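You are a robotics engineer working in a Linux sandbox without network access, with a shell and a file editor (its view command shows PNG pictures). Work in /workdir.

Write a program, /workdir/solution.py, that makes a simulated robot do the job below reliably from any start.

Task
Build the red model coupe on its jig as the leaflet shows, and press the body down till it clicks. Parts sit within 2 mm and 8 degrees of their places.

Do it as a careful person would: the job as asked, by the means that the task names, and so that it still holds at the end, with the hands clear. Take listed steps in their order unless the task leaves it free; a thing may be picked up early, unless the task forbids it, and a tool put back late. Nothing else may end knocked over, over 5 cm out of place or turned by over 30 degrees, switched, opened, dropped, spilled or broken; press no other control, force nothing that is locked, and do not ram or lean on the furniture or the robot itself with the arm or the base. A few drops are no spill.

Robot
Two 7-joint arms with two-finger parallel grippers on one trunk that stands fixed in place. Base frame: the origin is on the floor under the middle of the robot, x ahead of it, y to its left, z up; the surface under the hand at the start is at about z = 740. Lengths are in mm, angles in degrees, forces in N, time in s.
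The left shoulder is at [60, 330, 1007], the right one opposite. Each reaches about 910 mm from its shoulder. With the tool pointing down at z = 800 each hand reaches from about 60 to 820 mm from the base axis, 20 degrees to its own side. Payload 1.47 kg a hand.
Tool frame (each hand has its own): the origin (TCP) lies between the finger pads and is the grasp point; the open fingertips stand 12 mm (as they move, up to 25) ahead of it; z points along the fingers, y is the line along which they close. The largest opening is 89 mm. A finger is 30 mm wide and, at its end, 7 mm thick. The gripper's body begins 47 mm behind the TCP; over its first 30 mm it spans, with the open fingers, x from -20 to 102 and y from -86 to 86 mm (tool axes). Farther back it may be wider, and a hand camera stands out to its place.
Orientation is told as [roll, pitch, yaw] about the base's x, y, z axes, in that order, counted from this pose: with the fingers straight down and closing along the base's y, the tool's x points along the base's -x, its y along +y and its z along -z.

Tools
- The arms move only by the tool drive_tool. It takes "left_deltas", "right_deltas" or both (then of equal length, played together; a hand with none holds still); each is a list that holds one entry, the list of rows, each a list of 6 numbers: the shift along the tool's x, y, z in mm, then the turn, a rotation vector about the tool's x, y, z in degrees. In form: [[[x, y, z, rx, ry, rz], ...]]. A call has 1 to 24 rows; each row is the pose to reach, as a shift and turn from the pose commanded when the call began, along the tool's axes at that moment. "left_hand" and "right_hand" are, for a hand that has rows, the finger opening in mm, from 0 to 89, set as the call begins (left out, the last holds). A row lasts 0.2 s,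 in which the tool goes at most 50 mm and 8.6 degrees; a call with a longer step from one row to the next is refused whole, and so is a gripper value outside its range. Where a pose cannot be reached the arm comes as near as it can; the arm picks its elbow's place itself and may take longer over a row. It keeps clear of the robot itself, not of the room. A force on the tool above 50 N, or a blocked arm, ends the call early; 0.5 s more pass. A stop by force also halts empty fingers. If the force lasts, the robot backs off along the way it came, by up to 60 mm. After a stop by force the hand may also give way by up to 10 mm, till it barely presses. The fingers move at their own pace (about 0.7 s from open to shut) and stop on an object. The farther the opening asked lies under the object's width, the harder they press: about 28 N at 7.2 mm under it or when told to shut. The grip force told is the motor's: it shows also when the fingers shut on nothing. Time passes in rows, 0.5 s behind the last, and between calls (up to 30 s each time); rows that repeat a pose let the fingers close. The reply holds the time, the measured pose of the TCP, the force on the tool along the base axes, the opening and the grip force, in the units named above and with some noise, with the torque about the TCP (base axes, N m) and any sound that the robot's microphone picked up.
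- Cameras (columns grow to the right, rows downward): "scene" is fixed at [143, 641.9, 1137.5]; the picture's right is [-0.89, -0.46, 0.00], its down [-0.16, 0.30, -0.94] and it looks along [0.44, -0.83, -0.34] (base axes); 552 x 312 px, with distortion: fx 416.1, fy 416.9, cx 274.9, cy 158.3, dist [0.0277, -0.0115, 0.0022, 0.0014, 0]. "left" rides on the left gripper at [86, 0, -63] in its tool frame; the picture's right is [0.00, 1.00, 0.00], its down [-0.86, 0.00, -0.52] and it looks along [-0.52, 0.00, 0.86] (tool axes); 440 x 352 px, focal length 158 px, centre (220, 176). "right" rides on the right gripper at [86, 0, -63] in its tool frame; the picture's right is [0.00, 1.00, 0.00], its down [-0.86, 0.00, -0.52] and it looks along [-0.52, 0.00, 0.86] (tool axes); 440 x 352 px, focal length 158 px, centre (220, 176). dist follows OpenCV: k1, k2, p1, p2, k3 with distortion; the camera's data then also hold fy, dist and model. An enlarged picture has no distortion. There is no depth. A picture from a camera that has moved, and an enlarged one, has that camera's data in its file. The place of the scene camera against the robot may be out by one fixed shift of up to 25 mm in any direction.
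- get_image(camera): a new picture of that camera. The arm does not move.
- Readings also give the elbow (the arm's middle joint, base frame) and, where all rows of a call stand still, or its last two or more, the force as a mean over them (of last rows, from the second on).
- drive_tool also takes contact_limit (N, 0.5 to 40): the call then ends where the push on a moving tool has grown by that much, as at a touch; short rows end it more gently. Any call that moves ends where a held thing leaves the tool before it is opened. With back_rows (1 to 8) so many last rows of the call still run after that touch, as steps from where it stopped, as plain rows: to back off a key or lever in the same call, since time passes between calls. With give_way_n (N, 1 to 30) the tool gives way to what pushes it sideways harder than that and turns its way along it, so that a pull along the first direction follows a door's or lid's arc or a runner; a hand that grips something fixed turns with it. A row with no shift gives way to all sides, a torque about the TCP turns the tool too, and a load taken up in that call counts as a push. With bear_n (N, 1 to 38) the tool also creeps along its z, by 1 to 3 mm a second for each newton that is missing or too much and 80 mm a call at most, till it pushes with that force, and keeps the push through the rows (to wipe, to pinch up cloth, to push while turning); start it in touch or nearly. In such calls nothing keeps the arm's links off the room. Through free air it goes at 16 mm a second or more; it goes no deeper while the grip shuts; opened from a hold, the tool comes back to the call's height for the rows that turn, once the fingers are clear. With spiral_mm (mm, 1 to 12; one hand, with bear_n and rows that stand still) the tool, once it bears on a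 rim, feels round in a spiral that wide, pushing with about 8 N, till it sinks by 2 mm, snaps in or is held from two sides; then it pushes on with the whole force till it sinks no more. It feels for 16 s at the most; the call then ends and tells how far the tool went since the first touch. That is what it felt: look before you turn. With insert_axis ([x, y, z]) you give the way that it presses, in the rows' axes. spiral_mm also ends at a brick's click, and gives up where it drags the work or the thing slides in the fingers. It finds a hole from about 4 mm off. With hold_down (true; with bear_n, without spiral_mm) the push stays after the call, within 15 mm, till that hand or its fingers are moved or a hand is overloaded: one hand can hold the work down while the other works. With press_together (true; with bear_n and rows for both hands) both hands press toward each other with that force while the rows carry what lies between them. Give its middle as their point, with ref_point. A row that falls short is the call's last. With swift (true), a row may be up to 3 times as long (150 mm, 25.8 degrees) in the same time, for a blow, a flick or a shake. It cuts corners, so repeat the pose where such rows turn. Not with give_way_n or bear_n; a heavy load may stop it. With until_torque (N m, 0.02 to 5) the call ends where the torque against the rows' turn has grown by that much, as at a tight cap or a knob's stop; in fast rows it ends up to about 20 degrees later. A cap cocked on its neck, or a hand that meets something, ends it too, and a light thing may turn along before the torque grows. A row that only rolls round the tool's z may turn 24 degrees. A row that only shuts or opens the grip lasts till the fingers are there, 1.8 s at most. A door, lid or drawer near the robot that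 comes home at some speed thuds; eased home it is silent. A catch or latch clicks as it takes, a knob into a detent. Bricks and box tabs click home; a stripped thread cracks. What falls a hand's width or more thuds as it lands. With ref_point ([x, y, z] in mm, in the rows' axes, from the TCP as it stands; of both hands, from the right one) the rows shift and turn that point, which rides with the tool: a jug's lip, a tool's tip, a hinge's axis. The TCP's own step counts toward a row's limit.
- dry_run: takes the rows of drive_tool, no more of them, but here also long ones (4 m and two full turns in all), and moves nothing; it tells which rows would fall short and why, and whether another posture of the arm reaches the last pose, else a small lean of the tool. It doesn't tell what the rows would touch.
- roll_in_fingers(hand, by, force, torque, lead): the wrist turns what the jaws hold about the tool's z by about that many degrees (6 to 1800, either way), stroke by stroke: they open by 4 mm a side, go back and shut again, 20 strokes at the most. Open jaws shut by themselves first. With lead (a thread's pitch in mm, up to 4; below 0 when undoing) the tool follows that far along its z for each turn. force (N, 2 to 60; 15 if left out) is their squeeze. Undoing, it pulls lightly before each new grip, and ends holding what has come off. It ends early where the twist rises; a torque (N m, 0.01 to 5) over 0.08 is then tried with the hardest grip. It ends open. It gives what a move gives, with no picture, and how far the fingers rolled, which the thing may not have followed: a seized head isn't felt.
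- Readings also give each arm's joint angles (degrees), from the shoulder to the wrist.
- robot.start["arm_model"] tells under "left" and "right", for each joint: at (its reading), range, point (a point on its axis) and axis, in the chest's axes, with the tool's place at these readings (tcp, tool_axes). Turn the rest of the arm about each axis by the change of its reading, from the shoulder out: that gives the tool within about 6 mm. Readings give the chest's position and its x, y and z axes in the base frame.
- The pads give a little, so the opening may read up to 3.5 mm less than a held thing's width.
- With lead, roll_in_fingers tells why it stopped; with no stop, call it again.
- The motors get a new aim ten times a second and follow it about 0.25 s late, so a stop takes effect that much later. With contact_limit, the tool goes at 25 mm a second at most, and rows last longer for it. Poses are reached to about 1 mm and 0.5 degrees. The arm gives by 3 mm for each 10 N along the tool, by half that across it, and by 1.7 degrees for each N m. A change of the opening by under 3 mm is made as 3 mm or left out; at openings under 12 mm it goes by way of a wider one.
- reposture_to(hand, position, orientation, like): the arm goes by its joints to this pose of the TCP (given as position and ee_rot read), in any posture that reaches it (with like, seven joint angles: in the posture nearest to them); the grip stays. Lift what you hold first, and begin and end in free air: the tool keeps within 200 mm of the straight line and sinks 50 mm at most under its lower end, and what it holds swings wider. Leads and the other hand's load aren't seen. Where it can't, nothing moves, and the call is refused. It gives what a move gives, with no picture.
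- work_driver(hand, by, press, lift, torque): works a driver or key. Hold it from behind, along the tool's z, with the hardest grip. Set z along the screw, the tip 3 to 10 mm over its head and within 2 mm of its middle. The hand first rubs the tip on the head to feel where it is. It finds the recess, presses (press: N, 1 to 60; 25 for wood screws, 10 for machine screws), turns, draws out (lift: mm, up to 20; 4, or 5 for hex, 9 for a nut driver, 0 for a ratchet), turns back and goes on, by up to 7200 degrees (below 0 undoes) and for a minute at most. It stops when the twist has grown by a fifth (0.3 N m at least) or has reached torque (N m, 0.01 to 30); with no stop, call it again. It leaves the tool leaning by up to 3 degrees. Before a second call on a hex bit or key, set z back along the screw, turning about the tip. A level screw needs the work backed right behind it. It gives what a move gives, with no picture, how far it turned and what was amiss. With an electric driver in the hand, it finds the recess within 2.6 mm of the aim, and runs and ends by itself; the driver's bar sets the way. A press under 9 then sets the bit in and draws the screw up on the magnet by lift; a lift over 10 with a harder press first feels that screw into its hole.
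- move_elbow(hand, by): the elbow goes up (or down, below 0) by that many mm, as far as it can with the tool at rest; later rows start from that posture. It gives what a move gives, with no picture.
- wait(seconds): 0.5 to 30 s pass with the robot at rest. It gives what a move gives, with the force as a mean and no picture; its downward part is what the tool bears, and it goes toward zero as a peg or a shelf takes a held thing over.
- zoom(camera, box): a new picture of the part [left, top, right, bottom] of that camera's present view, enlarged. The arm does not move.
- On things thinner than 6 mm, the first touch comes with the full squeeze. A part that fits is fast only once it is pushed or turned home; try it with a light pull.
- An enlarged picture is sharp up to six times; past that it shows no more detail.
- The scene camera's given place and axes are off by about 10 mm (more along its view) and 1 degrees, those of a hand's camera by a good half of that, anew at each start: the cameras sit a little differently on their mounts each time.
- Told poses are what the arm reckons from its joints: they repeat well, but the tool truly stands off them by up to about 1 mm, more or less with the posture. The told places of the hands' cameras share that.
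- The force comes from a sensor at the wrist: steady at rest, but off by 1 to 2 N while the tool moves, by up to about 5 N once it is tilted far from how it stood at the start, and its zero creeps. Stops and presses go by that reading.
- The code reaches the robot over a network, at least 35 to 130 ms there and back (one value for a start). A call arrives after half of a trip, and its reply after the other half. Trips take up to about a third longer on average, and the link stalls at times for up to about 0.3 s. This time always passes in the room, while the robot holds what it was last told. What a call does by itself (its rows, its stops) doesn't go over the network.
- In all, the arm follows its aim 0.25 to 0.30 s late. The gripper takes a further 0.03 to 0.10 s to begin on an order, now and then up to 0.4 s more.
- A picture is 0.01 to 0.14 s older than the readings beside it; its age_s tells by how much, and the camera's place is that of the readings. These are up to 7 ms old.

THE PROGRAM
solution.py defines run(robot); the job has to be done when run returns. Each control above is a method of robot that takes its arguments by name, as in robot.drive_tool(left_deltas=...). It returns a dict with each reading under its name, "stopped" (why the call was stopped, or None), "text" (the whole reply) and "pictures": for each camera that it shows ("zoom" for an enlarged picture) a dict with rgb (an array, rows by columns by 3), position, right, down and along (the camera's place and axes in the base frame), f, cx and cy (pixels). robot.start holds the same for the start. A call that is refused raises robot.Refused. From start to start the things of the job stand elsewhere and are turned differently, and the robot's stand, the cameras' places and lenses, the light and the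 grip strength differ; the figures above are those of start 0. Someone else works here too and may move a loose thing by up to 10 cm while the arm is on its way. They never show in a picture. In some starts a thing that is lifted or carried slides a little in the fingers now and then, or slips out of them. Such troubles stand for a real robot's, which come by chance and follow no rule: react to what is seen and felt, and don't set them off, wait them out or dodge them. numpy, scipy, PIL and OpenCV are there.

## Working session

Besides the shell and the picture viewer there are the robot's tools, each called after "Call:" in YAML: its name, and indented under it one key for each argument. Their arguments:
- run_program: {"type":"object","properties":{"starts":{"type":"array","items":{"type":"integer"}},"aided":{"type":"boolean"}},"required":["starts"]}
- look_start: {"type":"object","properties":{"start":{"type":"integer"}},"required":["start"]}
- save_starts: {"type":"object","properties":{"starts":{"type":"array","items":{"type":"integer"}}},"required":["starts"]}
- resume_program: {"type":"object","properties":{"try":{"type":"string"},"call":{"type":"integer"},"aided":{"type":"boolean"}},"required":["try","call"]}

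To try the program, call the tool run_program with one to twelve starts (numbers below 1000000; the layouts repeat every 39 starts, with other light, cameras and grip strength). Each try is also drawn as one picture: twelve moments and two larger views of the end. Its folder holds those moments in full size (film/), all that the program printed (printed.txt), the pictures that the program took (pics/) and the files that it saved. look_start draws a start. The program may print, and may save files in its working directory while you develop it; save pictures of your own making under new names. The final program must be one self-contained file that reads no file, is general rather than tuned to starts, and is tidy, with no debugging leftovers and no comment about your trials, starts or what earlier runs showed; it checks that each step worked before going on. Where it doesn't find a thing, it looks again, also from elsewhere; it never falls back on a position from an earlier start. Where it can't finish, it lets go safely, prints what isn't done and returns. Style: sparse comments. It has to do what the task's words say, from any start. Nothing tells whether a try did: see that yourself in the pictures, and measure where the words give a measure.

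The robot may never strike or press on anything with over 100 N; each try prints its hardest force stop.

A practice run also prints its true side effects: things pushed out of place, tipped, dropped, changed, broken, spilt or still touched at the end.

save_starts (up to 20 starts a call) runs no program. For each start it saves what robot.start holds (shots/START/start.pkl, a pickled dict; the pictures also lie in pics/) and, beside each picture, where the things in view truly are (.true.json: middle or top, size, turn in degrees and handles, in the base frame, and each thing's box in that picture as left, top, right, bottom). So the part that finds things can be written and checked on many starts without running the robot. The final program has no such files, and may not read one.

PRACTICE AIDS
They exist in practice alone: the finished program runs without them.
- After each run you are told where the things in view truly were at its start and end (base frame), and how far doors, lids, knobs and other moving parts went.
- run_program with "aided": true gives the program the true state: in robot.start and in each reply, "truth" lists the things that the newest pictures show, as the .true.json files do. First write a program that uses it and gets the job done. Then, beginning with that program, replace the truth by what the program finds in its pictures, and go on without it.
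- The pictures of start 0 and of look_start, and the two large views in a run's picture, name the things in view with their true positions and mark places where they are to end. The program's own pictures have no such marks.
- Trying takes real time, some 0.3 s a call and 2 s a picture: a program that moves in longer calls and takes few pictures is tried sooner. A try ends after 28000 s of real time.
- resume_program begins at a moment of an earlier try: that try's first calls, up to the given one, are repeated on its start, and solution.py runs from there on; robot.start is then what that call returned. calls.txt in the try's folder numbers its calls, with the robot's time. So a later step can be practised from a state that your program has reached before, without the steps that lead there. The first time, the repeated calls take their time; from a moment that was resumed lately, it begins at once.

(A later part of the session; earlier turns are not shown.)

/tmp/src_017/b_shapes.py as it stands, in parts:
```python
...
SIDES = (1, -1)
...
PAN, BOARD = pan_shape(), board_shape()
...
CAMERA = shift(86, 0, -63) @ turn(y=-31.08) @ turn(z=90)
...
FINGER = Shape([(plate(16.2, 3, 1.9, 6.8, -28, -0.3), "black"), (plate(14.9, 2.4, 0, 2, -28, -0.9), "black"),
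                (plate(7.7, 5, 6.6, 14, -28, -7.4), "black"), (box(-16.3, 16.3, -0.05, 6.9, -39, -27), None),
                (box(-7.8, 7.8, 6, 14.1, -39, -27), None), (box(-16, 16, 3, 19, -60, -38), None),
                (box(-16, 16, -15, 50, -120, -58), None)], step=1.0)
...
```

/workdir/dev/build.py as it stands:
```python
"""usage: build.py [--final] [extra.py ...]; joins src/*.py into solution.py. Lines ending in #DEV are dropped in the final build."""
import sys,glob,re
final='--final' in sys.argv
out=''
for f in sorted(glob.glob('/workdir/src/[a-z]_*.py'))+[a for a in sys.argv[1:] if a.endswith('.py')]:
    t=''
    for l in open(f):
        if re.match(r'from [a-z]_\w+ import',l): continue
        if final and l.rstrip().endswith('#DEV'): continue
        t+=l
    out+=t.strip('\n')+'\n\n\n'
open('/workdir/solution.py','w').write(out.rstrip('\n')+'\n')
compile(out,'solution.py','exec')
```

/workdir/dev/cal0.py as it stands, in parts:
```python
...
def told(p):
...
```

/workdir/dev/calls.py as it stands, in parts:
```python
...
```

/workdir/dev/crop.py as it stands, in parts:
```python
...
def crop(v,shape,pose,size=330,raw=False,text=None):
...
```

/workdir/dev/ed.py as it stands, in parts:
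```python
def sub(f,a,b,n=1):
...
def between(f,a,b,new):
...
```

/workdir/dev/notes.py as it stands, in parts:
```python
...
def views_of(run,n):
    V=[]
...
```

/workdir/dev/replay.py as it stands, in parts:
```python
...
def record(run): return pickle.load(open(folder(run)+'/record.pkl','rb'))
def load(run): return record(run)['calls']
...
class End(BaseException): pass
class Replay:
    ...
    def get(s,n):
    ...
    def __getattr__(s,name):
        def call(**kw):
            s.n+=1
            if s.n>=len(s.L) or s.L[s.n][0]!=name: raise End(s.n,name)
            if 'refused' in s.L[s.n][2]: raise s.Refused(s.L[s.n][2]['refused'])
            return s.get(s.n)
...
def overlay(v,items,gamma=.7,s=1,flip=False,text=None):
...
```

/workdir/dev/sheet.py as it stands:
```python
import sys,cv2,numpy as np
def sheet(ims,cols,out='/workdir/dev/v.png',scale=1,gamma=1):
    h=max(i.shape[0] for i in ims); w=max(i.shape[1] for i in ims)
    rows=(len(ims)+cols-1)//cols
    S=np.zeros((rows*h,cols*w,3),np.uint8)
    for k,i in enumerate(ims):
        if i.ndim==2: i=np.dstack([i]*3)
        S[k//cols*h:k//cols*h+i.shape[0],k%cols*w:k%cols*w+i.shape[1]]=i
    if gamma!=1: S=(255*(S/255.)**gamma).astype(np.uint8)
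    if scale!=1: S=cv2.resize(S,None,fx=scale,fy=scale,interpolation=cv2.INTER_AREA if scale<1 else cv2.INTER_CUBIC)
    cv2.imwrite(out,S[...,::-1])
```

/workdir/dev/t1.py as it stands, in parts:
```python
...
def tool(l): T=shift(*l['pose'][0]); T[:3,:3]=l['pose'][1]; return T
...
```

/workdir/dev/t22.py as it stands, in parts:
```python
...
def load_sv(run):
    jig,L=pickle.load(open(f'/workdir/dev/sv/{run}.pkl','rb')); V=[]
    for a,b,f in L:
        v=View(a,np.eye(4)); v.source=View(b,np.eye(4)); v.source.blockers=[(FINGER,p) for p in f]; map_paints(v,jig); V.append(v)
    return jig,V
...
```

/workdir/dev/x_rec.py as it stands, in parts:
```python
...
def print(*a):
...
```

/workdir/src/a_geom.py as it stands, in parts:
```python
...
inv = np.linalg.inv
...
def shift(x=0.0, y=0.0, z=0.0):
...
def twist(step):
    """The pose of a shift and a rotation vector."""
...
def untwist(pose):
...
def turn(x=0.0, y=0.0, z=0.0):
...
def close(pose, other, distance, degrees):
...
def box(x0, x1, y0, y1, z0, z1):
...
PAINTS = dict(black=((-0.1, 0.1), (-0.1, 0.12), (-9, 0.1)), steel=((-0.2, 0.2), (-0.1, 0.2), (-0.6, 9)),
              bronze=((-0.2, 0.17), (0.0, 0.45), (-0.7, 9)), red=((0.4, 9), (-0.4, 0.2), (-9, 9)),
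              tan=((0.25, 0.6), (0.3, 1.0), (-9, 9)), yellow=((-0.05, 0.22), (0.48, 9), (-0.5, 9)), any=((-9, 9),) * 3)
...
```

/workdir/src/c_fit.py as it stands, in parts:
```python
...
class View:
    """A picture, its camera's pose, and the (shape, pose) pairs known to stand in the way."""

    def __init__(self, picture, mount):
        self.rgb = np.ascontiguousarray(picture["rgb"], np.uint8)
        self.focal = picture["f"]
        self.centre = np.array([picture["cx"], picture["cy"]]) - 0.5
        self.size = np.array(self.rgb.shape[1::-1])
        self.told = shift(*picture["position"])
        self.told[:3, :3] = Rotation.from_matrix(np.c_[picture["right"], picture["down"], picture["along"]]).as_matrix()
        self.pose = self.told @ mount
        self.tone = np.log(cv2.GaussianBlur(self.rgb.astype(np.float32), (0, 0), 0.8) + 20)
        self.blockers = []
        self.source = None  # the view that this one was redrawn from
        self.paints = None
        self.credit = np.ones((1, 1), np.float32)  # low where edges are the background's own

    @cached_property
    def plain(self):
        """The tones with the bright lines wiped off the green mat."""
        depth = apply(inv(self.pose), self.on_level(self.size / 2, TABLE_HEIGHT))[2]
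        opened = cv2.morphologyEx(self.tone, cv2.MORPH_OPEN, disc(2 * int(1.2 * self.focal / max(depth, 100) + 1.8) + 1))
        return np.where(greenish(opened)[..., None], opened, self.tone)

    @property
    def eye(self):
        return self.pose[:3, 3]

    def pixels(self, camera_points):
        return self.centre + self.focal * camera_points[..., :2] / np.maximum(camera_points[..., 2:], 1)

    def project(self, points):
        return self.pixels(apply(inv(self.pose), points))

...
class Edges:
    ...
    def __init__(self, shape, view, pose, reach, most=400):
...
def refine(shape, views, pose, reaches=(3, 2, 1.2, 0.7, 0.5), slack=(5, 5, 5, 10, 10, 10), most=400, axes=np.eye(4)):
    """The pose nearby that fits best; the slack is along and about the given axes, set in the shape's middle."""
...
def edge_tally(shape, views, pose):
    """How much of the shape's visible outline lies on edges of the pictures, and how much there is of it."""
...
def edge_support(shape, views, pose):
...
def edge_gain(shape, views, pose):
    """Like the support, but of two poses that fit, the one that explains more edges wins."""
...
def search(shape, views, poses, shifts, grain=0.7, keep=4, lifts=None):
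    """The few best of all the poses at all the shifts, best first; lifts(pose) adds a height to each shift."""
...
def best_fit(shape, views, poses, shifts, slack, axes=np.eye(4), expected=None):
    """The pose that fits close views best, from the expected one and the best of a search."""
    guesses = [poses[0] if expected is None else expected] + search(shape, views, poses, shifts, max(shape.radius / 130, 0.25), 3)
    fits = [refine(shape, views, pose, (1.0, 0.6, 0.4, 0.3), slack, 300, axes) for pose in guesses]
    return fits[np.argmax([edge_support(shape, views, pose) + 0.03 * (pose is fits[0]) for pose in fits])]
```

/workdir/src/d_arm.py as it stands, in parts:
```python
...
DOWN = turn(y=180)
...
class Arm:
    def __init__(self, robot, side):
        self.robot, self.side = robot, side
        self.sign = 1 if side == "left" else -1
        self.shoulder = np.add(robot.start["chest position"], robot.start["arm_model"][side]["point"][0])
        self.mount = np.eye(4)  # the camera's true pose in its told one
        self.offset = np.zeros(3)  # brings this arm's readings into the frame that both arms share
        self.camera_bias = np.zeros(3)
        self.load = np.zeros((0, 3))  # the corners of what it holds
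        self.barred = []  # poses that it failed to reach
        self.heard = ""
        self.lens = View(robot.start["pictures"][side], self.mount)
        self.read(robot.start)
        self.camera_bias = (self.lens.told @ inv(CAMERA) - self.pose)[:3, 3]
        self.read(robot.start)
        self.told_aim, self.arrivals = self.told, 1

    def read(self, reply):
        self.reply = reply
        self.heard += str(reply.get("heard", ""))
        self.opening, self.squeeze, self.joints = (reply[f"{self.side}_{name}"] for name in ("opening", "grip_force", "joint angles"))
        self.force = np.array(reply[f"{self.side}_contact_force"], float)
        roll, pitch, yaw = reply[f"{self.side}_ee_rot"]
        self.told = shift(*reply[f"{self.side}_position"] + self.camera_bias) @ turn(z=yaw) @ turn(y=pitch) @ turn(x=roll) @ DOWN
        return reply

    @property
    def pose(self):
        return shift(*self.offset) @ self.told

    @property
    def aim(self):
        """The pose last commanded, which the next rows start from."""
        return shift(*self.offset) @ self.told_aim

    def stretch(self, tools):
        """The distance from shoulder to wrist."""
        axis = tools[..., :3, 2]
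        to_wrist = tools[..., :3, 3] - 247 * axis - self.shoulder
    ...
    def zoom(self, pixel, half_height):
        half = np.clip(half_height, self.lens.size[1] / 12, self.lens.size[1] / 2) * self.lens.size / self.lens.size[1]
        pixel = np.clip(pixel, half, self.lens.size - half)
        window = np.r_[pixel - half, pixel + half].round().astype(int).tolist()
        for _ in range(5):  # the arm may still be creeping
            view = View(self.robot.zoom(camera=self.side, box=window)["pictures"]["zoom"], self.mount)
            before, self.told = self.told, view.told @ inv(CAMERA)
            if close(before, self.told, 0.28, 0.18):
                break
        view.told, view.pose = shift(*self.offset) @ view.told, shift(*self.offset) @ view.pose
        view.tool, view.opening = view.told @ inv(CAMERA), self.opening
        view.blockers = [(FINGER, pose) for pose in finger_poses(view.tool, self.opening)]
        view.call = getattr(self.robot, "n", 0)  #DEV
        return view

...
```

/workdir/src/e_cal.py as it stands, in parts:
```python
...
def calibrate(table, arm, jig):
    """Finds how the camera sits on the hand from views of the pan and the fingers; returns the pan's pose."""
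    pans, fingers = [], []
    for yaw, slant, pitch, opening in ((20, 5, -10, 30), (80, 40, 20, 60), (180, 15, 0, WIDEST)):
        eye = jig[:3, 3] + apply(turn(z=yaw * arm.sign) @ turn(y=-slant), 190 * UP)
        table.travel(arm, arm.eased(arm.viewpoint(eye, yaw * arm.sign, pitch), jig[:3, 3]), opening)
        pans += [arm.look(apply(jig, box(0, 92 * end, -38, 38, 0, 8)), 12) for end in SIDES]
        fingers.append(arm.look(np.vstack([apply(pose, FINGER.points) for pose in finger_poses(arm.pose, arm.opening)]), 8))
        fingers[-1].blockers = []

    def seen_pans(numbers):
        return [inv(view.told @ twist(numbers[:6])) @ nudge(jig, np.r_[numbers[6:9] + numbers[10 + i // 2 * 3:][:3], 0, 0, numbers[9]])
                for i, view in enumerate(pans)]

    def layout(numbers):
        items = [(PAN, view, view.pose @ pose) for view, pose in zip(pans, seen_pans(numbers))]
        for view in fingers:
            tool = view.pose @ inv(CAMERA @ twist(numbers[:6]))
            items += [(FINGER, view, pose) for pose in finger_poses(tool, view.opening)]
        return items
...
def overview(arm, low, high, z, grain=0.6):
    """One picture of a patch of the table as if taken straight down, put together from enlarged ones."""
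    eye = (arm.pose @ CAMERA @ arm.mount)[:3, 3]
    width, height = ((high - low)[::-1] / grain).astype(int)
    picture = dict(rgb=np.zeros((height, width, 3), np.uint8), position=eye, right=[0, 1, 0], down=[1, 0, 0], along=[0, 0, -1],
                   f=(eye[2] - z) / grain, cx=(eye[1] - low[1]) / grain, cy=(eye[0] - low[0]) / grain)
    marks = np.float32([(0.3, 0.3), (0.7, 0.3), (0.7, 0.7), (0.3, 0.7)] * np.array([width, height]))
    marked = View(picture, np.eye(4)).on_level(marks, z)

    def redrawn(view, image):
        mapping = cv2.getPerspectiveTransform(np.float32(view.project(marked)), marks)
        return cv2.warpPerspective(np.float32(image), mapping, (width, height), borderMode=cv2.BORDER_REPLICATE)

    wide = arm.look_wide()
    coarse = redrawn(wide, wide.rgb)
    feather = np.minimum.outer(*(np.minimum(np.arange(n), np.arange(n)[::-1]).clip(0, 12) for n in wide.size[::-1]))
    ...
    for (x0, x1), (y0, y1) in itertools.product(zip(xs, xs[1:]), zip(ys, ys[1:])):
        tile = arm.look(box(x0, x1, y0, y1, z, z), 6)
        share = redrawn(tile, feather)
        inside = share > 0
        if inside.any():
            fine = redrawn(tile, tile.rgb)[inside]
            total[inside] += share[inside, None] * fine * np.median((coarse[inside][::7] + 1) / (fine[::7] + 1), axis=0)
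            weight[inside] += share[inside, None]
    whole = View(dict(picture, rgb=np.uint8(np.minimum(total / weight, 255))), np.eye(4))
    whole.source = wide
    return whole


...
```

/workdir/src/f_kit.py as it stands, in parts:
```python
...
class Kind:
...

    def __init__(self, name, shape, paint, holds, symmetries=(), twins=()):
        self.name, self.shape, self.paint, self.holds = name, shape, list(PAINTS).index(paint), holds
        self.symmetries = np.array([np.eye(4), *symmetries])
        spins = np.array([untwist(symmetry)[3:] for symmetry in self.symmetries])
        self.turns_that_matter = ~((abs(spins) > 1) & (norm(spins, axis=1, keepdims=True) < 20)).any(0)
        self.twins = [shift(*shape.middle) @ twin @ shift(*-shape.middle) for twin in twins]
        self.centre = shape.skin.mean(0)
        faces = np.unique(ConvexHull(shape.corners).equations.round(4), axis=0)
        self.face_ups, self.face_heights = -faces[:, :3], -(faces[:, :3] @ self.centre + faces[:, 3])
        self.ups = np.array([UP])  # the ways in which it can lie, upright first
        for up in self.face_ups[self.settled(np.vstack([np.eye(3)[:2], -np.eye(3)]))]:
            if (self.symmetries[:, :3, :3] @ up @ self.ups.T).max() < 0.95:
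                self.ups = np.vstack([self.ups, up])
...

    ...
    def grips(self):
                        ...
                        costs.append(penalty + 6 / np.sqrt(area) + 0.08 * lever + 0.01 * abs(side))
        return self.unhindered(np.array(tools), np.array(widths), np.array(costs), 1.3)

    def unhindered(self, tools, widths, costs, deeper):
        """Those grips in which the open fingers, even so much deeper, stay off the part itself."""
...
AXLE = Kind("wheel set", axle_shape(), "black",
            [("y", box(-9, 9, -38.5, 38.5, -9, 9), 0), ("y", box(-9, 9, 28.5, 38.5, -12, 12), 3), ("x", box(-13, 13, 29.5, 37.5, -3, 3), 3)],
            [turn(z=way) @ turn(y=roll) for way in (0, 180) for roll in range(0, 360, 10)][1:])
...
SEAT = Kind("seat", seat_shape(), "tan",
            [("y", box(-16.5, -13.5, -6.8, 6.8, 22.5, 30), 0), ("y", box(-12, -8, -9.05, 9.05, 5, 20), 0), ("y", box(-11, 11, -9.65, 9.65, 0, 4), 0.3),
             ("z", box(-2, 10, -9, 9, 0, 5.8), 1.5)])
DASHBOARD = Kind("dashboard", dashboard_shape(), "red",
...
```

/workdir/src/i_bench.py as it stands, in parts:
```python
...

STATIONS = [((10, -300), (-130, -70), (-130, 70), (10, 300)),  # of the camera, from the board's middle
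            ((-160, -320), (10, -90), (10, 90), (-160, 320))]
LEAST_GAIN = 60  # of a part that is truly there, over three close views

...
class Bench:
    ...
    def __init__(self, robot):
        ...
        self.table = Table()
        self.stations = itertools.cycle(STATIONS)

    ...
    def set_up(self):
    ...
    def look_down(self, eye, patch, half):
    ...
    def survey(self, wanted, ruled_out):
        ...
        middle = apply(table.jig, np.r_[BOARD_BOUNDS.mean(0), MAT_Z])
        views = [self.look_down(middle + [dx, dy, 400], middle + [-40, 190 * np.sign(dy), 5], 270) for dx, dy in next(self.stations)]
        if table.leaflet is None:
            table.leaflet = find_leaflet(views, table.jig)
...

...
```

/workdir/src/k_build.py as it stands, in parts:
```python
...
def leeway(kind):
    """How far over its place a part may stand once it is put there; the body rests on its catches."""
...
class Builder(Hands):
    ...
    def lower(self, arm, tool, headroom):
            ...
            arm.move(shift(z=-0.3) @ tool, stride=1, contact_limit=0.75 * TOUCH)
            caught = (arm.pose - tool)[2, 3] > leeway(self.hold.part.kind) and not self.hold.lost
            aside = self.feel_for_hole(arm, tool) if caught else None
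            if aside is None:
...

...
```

```bash
cd /workdir/dev && cat > t29.py <<'E'
from replay import *
from k_build import *
np.set_printoptions(precision=2)
for run in sys.argv[1:]:
    L=load(run); last=L[0][2]; D={'left':[],'right':[]}
    def rd(rep,s):
        r,p,y=rep[f'{s}_ee_rot']; return shift(*rep[f'{s}_position'])@turn(z=y)@turn(y=p)@turn(x=r)@DOWN
    def cam(p):
        T=shift(*p['position']); T[:3,:3]=Rotation.from_matrix(np.c_[p['right'],p['down'],p['along']]).as_matrix(); return T@inv(CAMERA)
    for i,(n,kw,rep) in enumerate(L):
        if n=='zoom' and L[i-1][0]=='drive_tool': s=kw['camera']; D[s].append((rd(last,s),cam(rep['pictures']['zoom'])))
        elif 'left_position' in rep: last=rep
    for s in D:
        A=np.vstack([np.c_[np.eye(3),a[:3,:3]] for a,b in D[s]]); y=np.concatenate([(b-a)[:3,3] for a,b in D[s]])
        x=np.linalg.lstsq(A,y,rcond=None)[0]
        print(run,s,'start',(cam(L[0][2]['pictures'][s])-rd(L[0][2],s))[:3,3],'base',x[:3],'tool',x[3:],'res',(y-A@x).reshape(-1,3).std(0),L[0][2]['chest position'])
print(list(L[5][2].keys()), [list(c[2].keys()) for c in L if c[0]=='zoom'][0])
E
python3 t29.py 023_start9 023_start1 023_start11 023_start13 022_start6
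```

```text
023_start9 left start [-1.9  -0.2  -1.16] base [ 0.31 -0.37 -0.25] tool [2.01 0.11 0.92] res [0.15 0.15 0.17] [-0.1, 0.0, 1007.0]
023_start9 right start [ 0.18 -1.95  0.  ] base [ 0.4  -1.66 -0.43] tool [ 0.11  0.06 -0.38] res [0.15 0.16 0.16] [-0.1, 0.0, 1007.0]
023_start1 left start [ 0.12  0.53 -0.17] base [ 0.33  0.36 -0.06] tool [0.18 0.07 0.02] res [0.15 0.15 0.17] [0.1, -0.0, 1006.9]
023_start1 right start [ 1.52  0.63 -0.07] base [ 1.67  0.52 -0.4 ] tool [ 0.14  0.05 -0.29] res [0.15 0.14 0.2 ] [0.1, -0.0, 1006.9]
023_start11 left start [ 0.34 -0.43 -0.  ] base [ 0.32 -0.13 -0.18] tool [ 0.12 -0.19 -0.16] res [0.14 0.17 0.22] [-0.1, -0.0, 1007.0]
023_start11 right start [ 0.49 -1.39  0.13] base [ 0.57 -1.19 -0.21] tool [ 0.15 -0.18 -0.13] res [0.16 0.14 0.23] [-0.1, -0.0, 1007.0]
023_start13 left start [-0.15 -0.02 -0.14] base [ 0.15  0.21 -0.15] tool [ 0.13 -0.19 -0.11] res [0.12 0.11 0.15] [-0.0, -0.2, 1007.1]
023_start13 right start [1.21 0.35 0.01] base [ 1.29  0.65 -0.24] tool [ 0.14 -0.22 -0.22] res [0.15 0.17 0.16] [-0.0, -0.2, 1007.1]
022_start6 left start [ 0.07 -0.13 -0.2 ] base [ 0.35 -0.32 -0.23] tool [ 0.15  0.12 -0.16] res [0.16 0.14 0.18] [-0.0, -0.0, 1007.3]
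022_start6 right start [ 0.59 -1.43  0.03] base [ 0.6  -1.63 -0.29] tool [ 0.16  0.14 -0.2 ] res [0.16 0.17 0.18] [-0.0, -0.0, 1007.3]
['stopped', 'text', '1.00 times; it has an f, cx and cy of its own', 'pictures'] ['stopped', 'text', '1.00 times; it has an f, cx and cy of its own', 'pictures']
```

```bash
cd /workdir/dev && cat > t30.py <<'E'
from replay import *
from k_build import *
np.set_printoptions(precision=1)
def rd(rep,s):
    r,p,y=rep[f'{s}_ee_rot']; return shift(*rep[f'{s}_position'])@turn(z=y)@turn(y=p)@turn(x=r)@DOWN
def cam(p):
    T=shift(*p['position']); T[:3,:3]=Rotation.from_matrix(np.c_[p['right'],p['down'],p['along']]).as_matrix(); return T
for d in sorted(glob.glob('/workdir/shots/*/start.pkl'),key=lambda f:int(f.split('/')[-2])):
    st=pickle.load(open(d,'rb'))
    print(d.split('/')[-2],*[(np.r_[(inv(rd(st,s))@cam(st['pictures'][s]))[:3,3],untwist(inv(rd(st,s)@CAMERA)@cam(st['pictures'][s]))[3:]].round(1).tolist(),round(st['pictures'][s]['f']),st['pictures'][s]['rgb'].shape[1]) for s in('left','right')])
print(list(st.keys())); print({k:v for k,v in st['pictures']['left'].items() if k!='rgb'}); print(st['text'][-600:]); print(st['arm_model']['right'].keys(),st['arm_model']['right']['tcp'])
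E
python3 t30.py
```

```text
0 ([85.9, -0.3, -62.9, -0.0, 0.0, 0.1], 158, 440) ([85.5, -1.3, -62.9, 0.0, 0.0, 0.0], 158, 440)
1 ([85.9, 0.4, -62.8, -0.0, 0.1, 0.1], 158, 440) ([84.5, 0.5, -62.9, -0.0, 0.1, 0.0], 158, 440)
2 ([85.9, -0.2, -62.8, -0.0, 0.0, -0.0], 158, 440) ([84.7, -1.1, -62.6, 0.0, 0.0, -0.1], 158, 440)
3 ([85.9, -0.4, -62.7, -0.1, 0.1, -0.0], 158, 440) ([86.4, -1.9, -62.8, -0.0, -0.0, 0.1], 158, 440)
4 ([86.7, -0.4, -63.1, -0.1, -0.0, -0.1], 158, 440) ([87.6, 0.4, -63.1, -0.2, -0.0, -0.1], 158, 440)
5 ([86.0, 0.3, -62.9, 0.0, 0.0, -0.1], 158, 440) ([85.4, 1.0, -63.1, 0.0, -0.0, -0.0], 158, 440)
6 ([86.0, -0.2, -62.7, -0.1, 0.0, -0.1], 158, 440) ([85.5, -1.5, -62.9, -0.1, 0.0, -0.1], 158, 440)
7 ([86.1, 0.7, -62.7, -0.1, -0.1, -0.1], 158, 440) ([85.4, 0.9, -62.6, -0.0, -0.0, -0.1], 158, 440)
8 ([86.1, 0.7, -62.8, -0.1, -0.1, -0.1], 158, 440) ([85.5, 1.4, -63.0, -0.1, -0.1, -0.1], 158, 440)
9 ([88.0, -0.1, -61.7, -0.1, -0.1, -0.1], 158, 440) ([85.9, -2.0, -62.9, -0.1, -0.0, -0.1], 158, 440)
10 ([85.9, 0.2, -62.9, -0.1, 0.0, -0.0], 158, 440) ([84.7, 0.8, -62.8, -0.1, 0.0, 0.0], 158, 440)
11 ([85.8, -0.4, -62.8, -0.1, 0.0, 0.2], 158, 440) ([85.6, -1.4, -63.0, -0.1, 0.1, 0.1], 158, 440)
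12 ([86.1, 0.2, -62.7, -0.2, -0.1, -0.1], 158, 440) ([85.1, 0.6, -63.1, -0.1, -0.1, -0.1], 158, 440)
13 ([86.2, 0.2, -62.8, -0.0, -0.1, 0.1], 158, 440) ([84.8, 0.5, -63.0, -0.0, -0.1, 0.1], 158, 440)
14 ([87.0, -0.2, -62.7, 0.0, -0.1, 0.1], 158, 440) ([87.2, 0.2, -62.8, 0.0, -0.0, 0.1], 158, 440)
15 ([85.8, 0.1, -62.7, -0.1, -0.1, 0.1], 158, 440) ([84.6, 0.1, -62.7, -0.1, -0.0, 0.1], 158, 440)
16 ([86.2, 0.4, -62.6, -0.1, -0.1, 0.0], 158, 440) ([84.9, 1.0, -63.0, -0.0, -0.1, 0.0], 158, 440)
17 ([86.9, -0.0, -62.8, -0.1, 0.1, 0.1], 158, 440) ([87.9, 0.2, -62.6, -0.1, 0.1, 0.0], 158, 440)
18 ([85.8, 0.1, -63.0, -0.1, -0.1, 0.0], 158, 440) ([85.9, -1.3, -63.1, -0.1, 0.0, -0.0], 158, 440)
19 ([86.0, -0.1, -63.1, -0.0, -0.1, 0.0], 158, 440) ([85.2, -1.0, -63.0, 0.0, -0.1, -0.0], 158, 440)
['stopped', 'text', 'clock', 'left_position', 'left_ee_rot', 'left_contact_force', 'left_ft_torque', 'left_opening', 'left_grip_force', 'left_joint angles', 'left_elbow', 'right_position', 'right_ee_rot', 'right_contact_force', 'right_ft_torque', 'right_opening', 'right_grip_force', 'right_joint angles', 'right_elbow', 'chest position', 'chest axes', 'pictures', 'arm_model']
{'position': array([ 386.8,  248.4, 1080.8]), 'right': array([-0.,  1., -0.]), 'down': array([0.9, 0. , 0.5]), 'along': array([ 0.5, -0. , -0.9]), 'f': 158.2, 'cx': 220.0, 'cy': 176.0, 'age_s': 0.031}
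_force: [-0.1, 0.1, 0.1]
left_ft_torque: [-0.02, -0.02, 0.0]
left_opening: 88.9
left_grip_force: 0.1
left_joint angles: [87.6, -30.2, -63.2, 118.8, -27.4, 77.4, -145.6]
left_elbow: [101.3, 459.0, 1272.1]
right_position: [417.9, -198.6, 1088.1]
right_ee_rot: [-0.1, 0.0, 0.0]
right_contact_force: [-0.1, 0.0, 0.1]
right_ft_torque: [0.0, -0.01, 0.0]
right_opening: 88.9
right_grip_force: 0.1
right_joint angles: [80.9, -30.2, -45.7, 115.0, -21.2, 87.4, -139.6]
right_elbow: [79.1, -449.9, 1279.0]
chest position: [0.3, 0.1, 1007.0]
chest axes: [[1.0, 0.0004, 0.0], [-0.0004, 1.0, 0.0], [0.0, 0.0, 1.0]]
dict_keys(['at', 'range', 'point', 'axis', 'slides', 'tcp', 'tool_axes']) [418.0, -198.7, 81.1]
```

```bash
cd /workdir/dev && grep -E "sight" ../runs/023_start9/log.txt | tr -s ' ' | head -22 | tr '\n' ';'; cat > t27.py <<'E'
from crop import *
run='023_start9'; ims=[]
N=record(run)['notes']
S=[n for n in N if n['what']=='sight']
for n in [S[i] for i in (1,3,4,8,12,16)]:
    v=views_of(run,n)[0]; v.blockers=v.blockers[:2]
    ims.append(overlay(v,[(PAN,n['seen'])],s=1.2,text=f"{n['call']} {n['arms'][1][1].round(1)}"))
sheet(ims[:6],3)
E
python3 t27.py
```

```text
[115] sight [-0.1 -1.2 -0.2] 183 0.61;[147] sight [ 1.7 -1.4 1.1] 90 0.29;[185] sight [ 3.5 -0.1 0.6] 82 0.26;[215] sight [ 3. -0. 1.1] 81 0.27;[269] sight [ 3. -1. 1.2] 82 0.25;[295] sight [ 3.4 -0.8 1.6] 100 0.29;[321] sight [-0.2 1.1 0.6] 128 0.4;[367] sight [0.7 2. 0.7] 166 0.5;[440] sight [-0.2 0.5 0.3] 170 0.5;[472] sight [ 0. 0.3 -0.2] 157 0.49;[494] sight [ 0. -0.1 -0.1] 169 0.5;[525] sight [ 0.1 -0.1 -0.1] 170 0.5;[580] sight [-0.1 0.1 -0.2] 156 0.47;[620] sight [ 0.1 -0.4 0. ] 160 0.5;[652] sight [-0. 0.1 -0.1] 159 0.48;[694] sight [0. 0.4 0.3] 164 0.5;[760] sight [ 1.2 -0.2 0.9] 145 0.44;[798] sight [-0.7 0.5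 0.1] 180 0.54;[870] sight [-0.3 -2.5 0.2] 136 0.46;[911] sight [-0. -0.3 0.1] 157 0.55;[929] sight [ 0.9 -0.9 -0.2] 156 0.53;[959] sight [-0.4 0.3 0.5] 141 0.51;
```

View /workdir/dev/v.png

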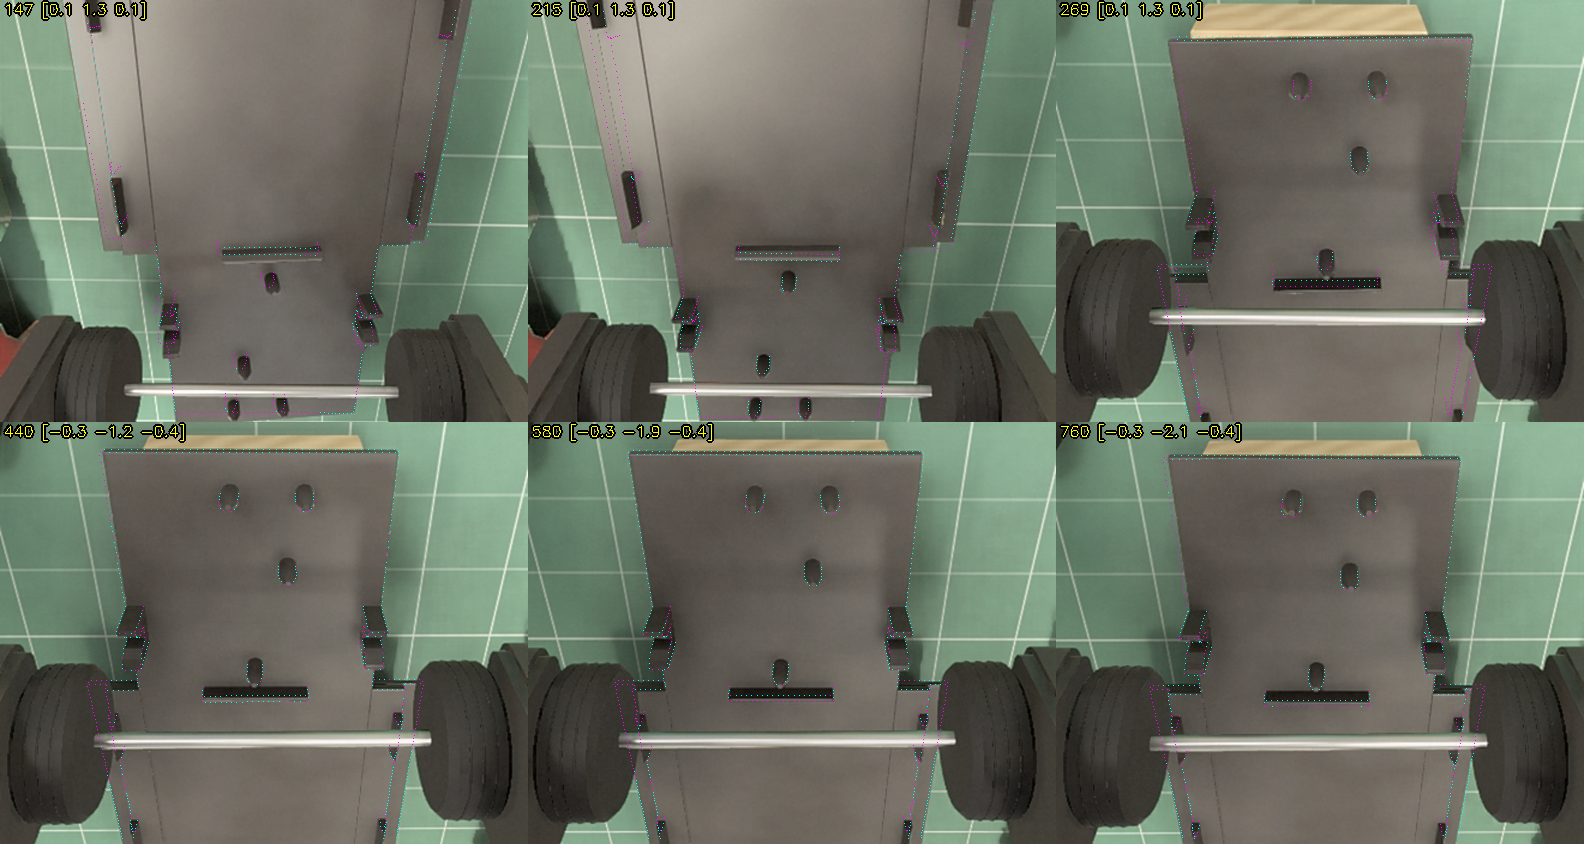

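```bash
cd /workdir/dev && cat > t27.py <<'E'
from crop import *
ims=[]
for run,calls in (('023_start13',(436,471)),('023_start11',(598,623,721,751,822)),('023_start12',(461,488))):
    N=[n for n in record(run)['notes'] if n['what']=='hand']
    for a,n in zip(N,N[1:]):
        if n['call'] in calls:
            v=views_of(run,n)[0]; e=v.tool@inv(a['views'][0]['tool'])@a['pose']; sh=SEAT.shape
            r=refine(sh,[v],e,(1.0,.6,.4,.3),(.1,1,3,1,2,2),300,v.tool)
            for p in (r,n['pose']): ims.append(crop(v,sh,p,300,text=f"{run[-2:]} {v.call} {edge_support(sh,[v],p):.2f} {edge_gain(sh,[v],p):.0f} {untwist(inv(e)@p)[4]:.0f}"))
sheet(ims,6)
E
python3 t27.py; for r in 11:592-600 11:715-722 12:455-462 13:430-437; do python3 calls.py 023_start${r%:*} $(echo ${r#*:} | tr - ' ') | cut -c1-150 | tail -2; done
```

```text
599 drive r 7 [ -3.6   0.3 -13.8   0.   -0.    0. ] {} [645.3, -124.8, 831.2] [0.0, -14.8, -89.8] [-1.3, -0.3, -0.2] 13.7 21.9 None 
600 drive r 7 [  6.1   0.2  -0.6  -0.  -10.9  -0.4] {} [645.8, -118.7, 830.2] [-0.1, -25.9, -89.1] [-1.2, -0.5, 0.1] 13.7 21.9 None 
719 drive r 11 [-0.1  0.   7.3 -0.   0.   0. ] {'contact_limit': 3.0} [614.5, -122.5, 818.2] [-0.1, 0.4, -90.6] [-1.1, -0.4, 0.4] 13.2 20.4 stopped in
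722 drive r 7 [  0.1   0.2 -12.9  -0.    0.    0. ] {} [615.0, -122.3, 831.0] [-0.1, 0.4, -90.6] [-1.1, -0.6, -0.3] 13.2 20.8 None 
459 drive r 11 [ 0.3 -0.   7.3  0.   0.  -0. ] {'contact_limit': 3.0} [613.8, -26.6, 818.4] [0.3, -2.7, 90.3] [-0.1, 0.6, 2.1] 13.6 19.4 None 
462 drive r 7 [ -0.7  -0.2 -14.3   0.    0.   -0. ] {} [614.0, -27.1, 831.7] [0.3, -2.7, 90.3] [0.1, 0.2, -0.3] 13.6 19.5 None 
434 drive r 11 [0.1 0.1 7.3 0.  0.  0. ] {'contact_limit': 3.0} [596.0, -123.0, 817.7] [-0.5, -0.4, -89.7] [0.2, 0.6, 0.4] 13.2 20.1 None 
437 drive r 7 [  0.    0.1 -14.3  -0.   -0.   -0. ] {} [596.2, -123.2, 832.3] [-0.5, -0.4, -89.7] [0.3, 0.6, -0.3] 13.2 20.0 None 
```

View /workdir/dev/v.png

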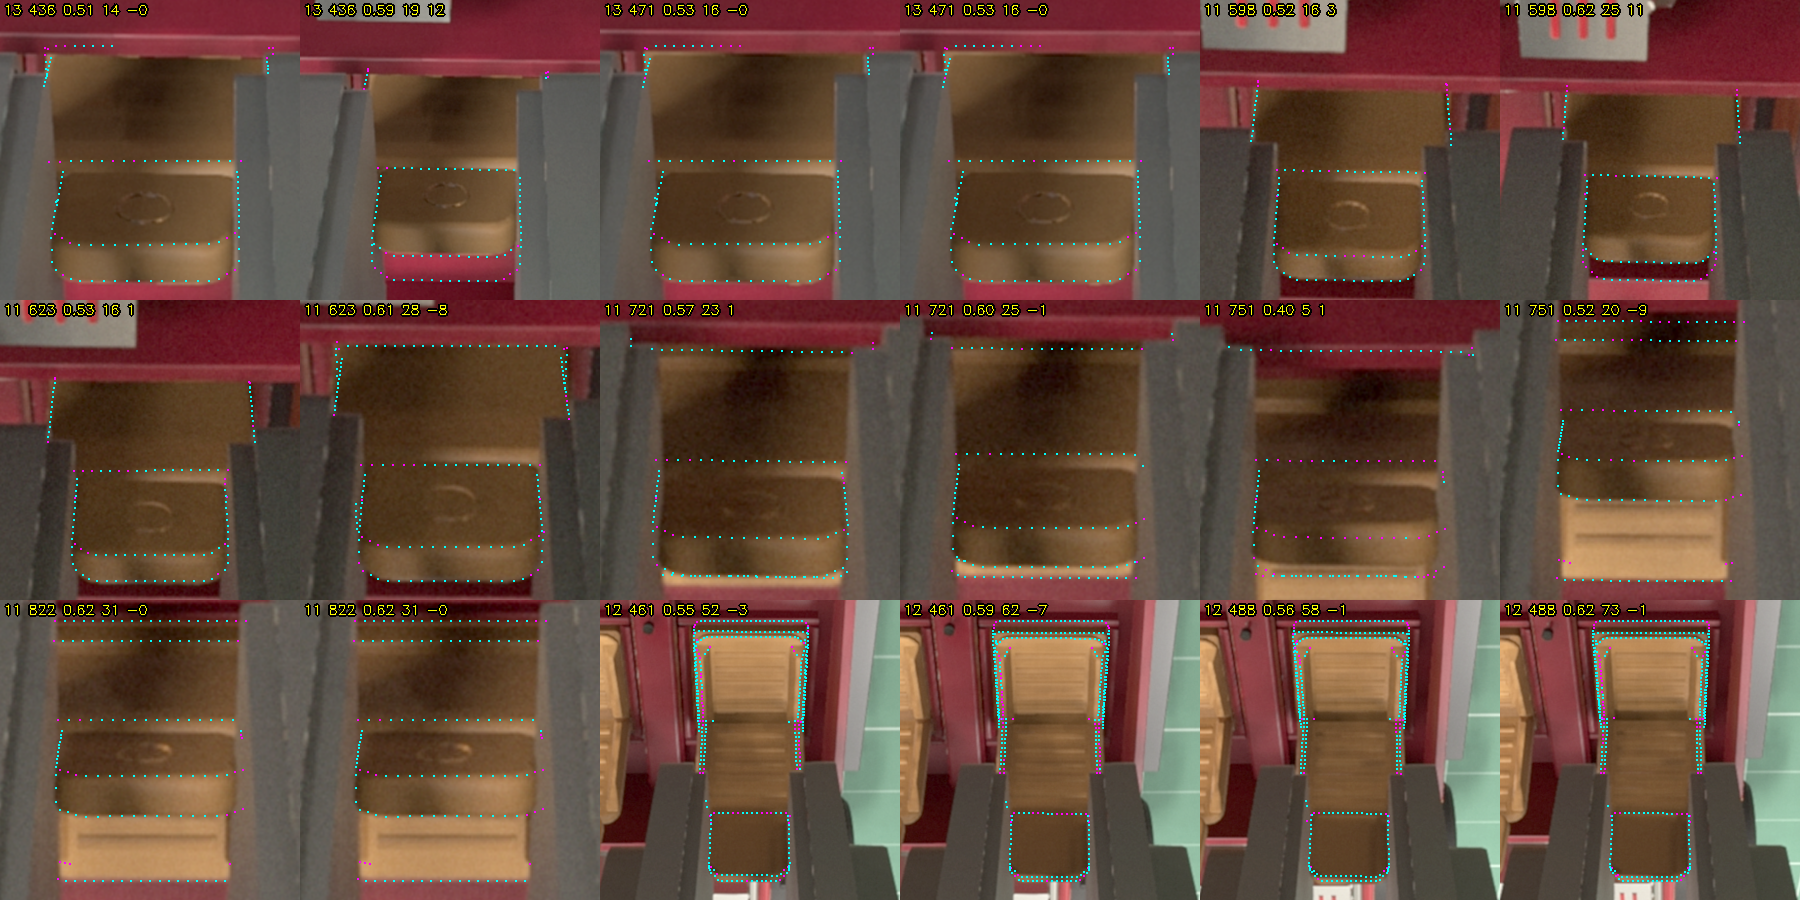

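```bash
cd /workdir/dev && cat > e.py <<'E'
from ed import *
sub('c_fit.py','''    return fits[np.argmax([edge_support(shape, views, pose) + 0.03 * (pose is fits[0]) for pose in fits])]''',
'''    got, due = np.array([edge_tally(shape, views, pose) for pose in fits]).T
    got[0] += np.clip(13, 0.03 * due[0], 0.15 * due[0])
    return fits[np.argmax(got / due)]''')
sub('c_fit.py','''"""The pose that fits close views best, from the expected one and the best of a search."""''','''"""The expected pose, refined, unless a search finds one that fits the close views clearly better."""''')
# seat: camera in front
sub('f_kit.py','''holds, symmetries=(), twins=()):
        self.name, self.shape, self.paint, self.holds = name, shape, list(PAINTS).index(paint), holds
''','''holds, symmetries=(), twins=(), from_behind=0.0):
        self.name, self.shape, self.paint, self.holds = name, shape, list(PAINTS).index(paint), holds
        self.from_behind = from_behind  # the cost of a grip that shows the camera only the part's back
''')
sub('f_kit.py','''        return self.unhindered(np.array(tools), np.array(widths), np.array(costs), 1.3)''','''        tools = np.array(tools)
        return self.unhindered(tools, np.array(widths), costs + self.from_behind * ((tools @ CAMERA)[:, 0, 3] < 0), 1.3)''')
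sub('f_kit.py','''("z", box(-2, 10, -9, 9, 0, 5.8), 1.5)])''','''("z", box(-2, 10, -9, 9, 0, 5.8), 1.5)], from_behind=1.5)''')
# biases
between('d_arm.py','        self.camera_bias = np.zeros(3)','    @property\n    def pose','''        self.load = np.zeros((0, 3))  # the corners of what it holds
        self.barred = []  # poses that it failed to reach
        self.heard = ""
        self.lens = View(robot.start["pictures"][side])
        self.bias_terms = np.c_[np.diag([0.1, 0.1, 1, 0.1, 0.1, 0.1]), np.zeros(6)]
        self.read(robot.start)
        self.reconcile(self.lens)
        self.told_aim, self.arrivals = self.told, 1

    def read(self, reply):
        self.reply, self.fresh = reply, not reply["stopped"]
        self.heard += str(reply.get("heard", ""))
        self.opening, self.squeeze, self.joints = (reply[f"{self.side}_{name}"] for name in ("opening", "grip_force", "joint angles"))
        self.force = np.array(reply[f"{self.side}_contact_force"], float)
        roll, pitch, yaw = reply[f"{self.side}_ee_rot"]
        self.told = shift(*reply[f"{self.side}_position"]) @ turn(z=yaw) @ turn(y=pitch) @ turn(x=roll) @ DOWN
        return reply

    def reconcile(self, view):
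        """Pictures tell the tool's place otherwise than readings do: by a shift fixed in the room and one fixed on the hand."""
        gap = (view.given @ inv(CAMERA) - self.told)[:3, 3]
        self.bias_terms = np.vstack([self.bias_terms, np.c_[np.eye(3), self.told[:3, :3], gap]])
        self.room_bias, self.hand_bias = np.linalg.lstsq(self.bias_terms[:, :6], self.bias_terms[:, 6], rcond=None)[0].reshape(2, 3)
        self.fresh = False

    def place(self, view):
        view.tool = shift(*self.offset - self.room_bias) @ view.given @ inv(CAMERA) @ shift(*-self.hand_bias)
        view.pose = view.tool @ CAMERA @ self.mount

''')
between('d_arm.py','            view = View(self.robot.zoom','        view.blockers = [(FINGER','''            view = View(self.robot.zoom(camera=self.side, box=window)["pictures"]["zoom"])
            if self.fresh:
                self.reconcile(view)
            self.place(view)
            before, self.told = self.told, shift(*-self.offset) @ view.tool
            if close(before, self.told, 0.28, 0.18):
                break
        view.opening = self.opening
''')
between('c_fit.py','        self.told = shift(*picture','        self.tone =','''        self.pose = self.given = shift(*picture["position"])
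        self.given[:3, :3] = Rotation.from_matrix(np.c_[picture["right"], picture["down"], picture["along"]]).as_matrix()
''')
sub('c_fit.py','def __init__(self, picture, mount):','def __init__(self, picture):')
sub('e_cal.py','View(picture, np.eye(4))','View(picture)')
sub('e_cal.py','255))), np.eye(4))','255))))')
sub('e_cal.py','inv(view.told @ twist(numbers[:6]))','inv(view.tool @ CAMERA @ twist(numbers[:6]))')
sub('e_cal.py','''        fingers[-1].blockers = []
''','''        fingers[-1].blockers = []
    for view in pans:
        arm.place(view)
''')
# wider survey
between('i_bench.py','STATIONS =','LEAST_GAIN','''STATIONS = [((10, 300), (-130, 70)),  # of the camera, to either side of the board's middle, for one survey after another
            ((-20, 440), (-160, 320), (10, 90)), ((-160, 440), (10, 300), (-130, 70))]
''')
sub('i_bench.py','itertools.cycle(STATIONS)','itertools.chain(STATIONS[:1], itertools.cycle(STATIONS[1:]))')
sub('i_bench.py','''        views = [self.look_down(middle + [dx, dy, 400], middle + [-40, 190 * np.sign(dy), 5], 270) for dx, dy in next(self.stations)]
''','''        stations = sorted((dy * side, max(190, 2 * dy - 500) * side, dx) for dx, dy in next(self.stations) for side in SIDES)
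        views = [self.look_down(middle + [dx, dy, 400], middle + [-40, aside, 5], 270) for dy, aside, dx in stations]
''')
sub('k_build.py','''            caught = (arm.pose - tool)[2, 3] > leeway(self.hold.part.kind) and not self.hold.lost
''','''            height, kind = (arm.pose - tool)[2, 3], self.hold.part.kind
            caught = height > leeway(kind) and not self.hold.lost and not (kind is AXLE and height > 8)  # a tyre would tip the pan
''')
E
python3 e.py; grep -n "camera_bias\|\.told\b" ../src/*.py | grep -v "^../src/d_arm"; grep -ln "camera_bias\|np.eye(4))" *.py | tr '\n' ' '; cat mkres.py x_t.py
```

```text
e.py m3.py mkres.py notes.py scene.py shapefit.py t1.py t2.py t22.py t3.py t4.py watch.py x_rec.py x_state.py """mkres.py RUN CALL: writes dev/x_state.py with restore(robot) -> (bench, part) as of the last note at or before CALL"""
from replay import *
import base64,zlib
R=record(sys.argv[1]); n=[n for n in R['notes'] if n['call']<=int(sys.argv[2])][-1]
print(n['what'],n['kind'],n['call'])
blob=base64.b64encode(zlib.compress(pickle.dumps((R.get('first') or R['calls'][0][2],{k:v for k,v in n.items() if k!='views'})))).decode()
open('/workdir/dev/x_state.py','w').write(f'''import pickle,base64,zlib
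FIRST,_N=pickle.loads(zlib.decompress(base64.b64decode("{blob}")))
def restore(robot):
    now=robot.start; K={{k.name:k for k,*_ in STEPS}}
    robot.start=dict(FIRST,pictures={{k:dict(p,rgb=np.zeros((352,440,3),'u1')) for k,p in FIRST['pictures'].items()}})
    b=(globals().get('Builder') or Bench)(robot); t=b.table
    now=robot.wait(seconds=0.5)
    for a,(m,o,c) in zip(b.arms,_N['arms']): a.mount,a.offset,a.camera_bias=m,o,c; a.read(now); a.told_aim=a.told
    t.jig,t.leaflet=_N['jig'],_N['leaflet']
    for k,p,pl in _N['others']+[(_N['kind'],_N['pose'],None)]:
        t.parts.append(Part(K[k],p)); t.parts[-1].step=None if pl is None else STEPS[pl]
    return b,t.parts[-1]
''')
def run(robot):
    b,part=restore(robot)
    for p in b.table.parts: p.clarity=.65
    b.set_up=lambda:None
    try: b.build(); print('is built')
    except (Stuck,Setback) as e: print('Not done',e)
    b.clear_hands()
```

```bash
cd /workdir/dev && cat > e.py <<'E'
from ed import *
between('i_bench.py','STATIONS =','LEAST_GAIN','''# For one survey after another, from the board's middle and to either side: the camera's x and y, and the y that it looks at
STATIONS = [((10, 300, 190), (-130, 70, 190)),
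            ((-20, 440, 380), (-160, 320, 190), (10, 90, 190)), ((-160, 440, 380), (10, 300, 190), (-130, 70, 190))]
''')
sub('i_bench.py','sorted((dy * side, max(190, 2 * dy - 500) * side, dx) for dx, dy in','sorted((dy * side, aside * side, dx) for dx, dy, aside in')
E
python3 e.py
sed -i 's/,np.eye(4))/)/g' notes.py t22.py watch.py; sed -i 's/a\.camera_bias/a.bias_terms/' x_rec.py mkres.py; sed -i 's/a.mount,a.offset,a.camera_bias=m,o,c/a.mount,a.offset=m,o/' scene.py; grep -n "View(" watch.py
cat > t31.py <<'E'
from replay import *
from k_build import *
for run in sys.argv[1:]:
    b=Builder(Replay(run))
    try: b.set_up()
    except End as e: print('end',e)
    print(run,[(a.room_bias.round(2),a.hand_bias.round(2),a.offset.round(1)) for a in b.arms],b.table.jig[:3,3].round(1))
E
python3 t31.py 023_start9 023_start13 023_start11 | grep -v straight
```

```text
6:    v=View(dict(R['calls'][i][2]['pictures']['zoom'],rgb=pic(run,i)))
end (7, 'drive_tool')Traceback (most recent call last):
  File "/workdir/dev/t31.py", line 7, in <module>
    print(run,[(a.room_bias.round(2),a.hand_bias.round(2),a.offset.round(1)) for a in b.arms],b.table.jig[:3,3].round(1))
                                                                                              ~~~~~~~~~~~^^^^^^
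TypeError: 'NoneType' object is not subscriptable
```

```bash
cd /workdir/dev && python3 - <<'E'
s=open('replay.py').read()
s=s.replace('''            s.n+=1
            if s.n>=len''','''            if name=='zoom':
                a=s.n+(s.L[s.n][0]!='zoom'); b=a
                while b<len(s.L) and s.L[b][0]=='zoom': b+=1
                if a==b: raise End(s.n,name)
                s.n=min(range(a,b),key=lambda i:abs(np.subtract(s.L[i][1]['box'],kw['box'])).sum()+.5*(i==s.n)); return s.get(s.n)
            s.n+=1
            while s.n<len(s.L) and s.L[s.n][0]=='zoom': s.n+=1
            if s.n>=len''')
open('replay.py','w').write(s)
E
python3 t31.py 023_start9 023_start13 023_start11 | grep -v straight
```

```text
cal left [2.7 6.7 7.1 0.3 0.3 0.1] 0.37 0.54 0.72
cal right [-1.9 -1.2  3.5  0.3  0.  -0.4] 0.31 0.51 0.72
023_start9 [(array([ 0.43, -1.74,  0.03]), array([ 0.08, -0.01,  0.04]), array([0.6, 0. , 0.1])), (array([ 0.3 , -0.39,  0.04]), array([2.02, 0.17, 1.24]), array([0., 0., 0.]))] [580.2 -93.8 767. ]
cal left [ 0.5 -0.2  8.1 -0.4  0.2 -0.1] 0.21 0.56 0.75
cal right [ 4.7 -2.  10.6 -0.2  0.5 -0.1] 0.13 0.47 0.71
023_start13 [(array([1.22, 0.57, 0.01]), array([ 0.15, -0.25,  0.07]), array([1. , 0.1, 0.8])), (array([ 0.11,  0.3 , -0.06]), array([ 0.24, -0.24,  0.  ]), array([0., 0., 0.]))] [ 580.3 -143.9  767.3]
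cal left [-1.2 -2.1 -8.5  0.1  0.1 -0.1] 0.22 0.5 0.57
cal right [-0.1  3.7 -8.6 -0.7  0.5 -1. ] 0.12 0.44 0.62
023_start11 [(array([ 0.67, -1.2 ,  0.01]), array([ 0.1 , -0.13,  0.03]), array([ 0.2, -0.3, -0.1])), (array([ 0.36, -0.13, -0.11]), array([ 0.11, -0.17, -0.15]), array([0., 0., 0.]))] [ 630.3 -143.7  766.6]
```

```bash
cd /workdir && python3 dev/build.py dev/x_rec.py
```

```text
(no output)
```

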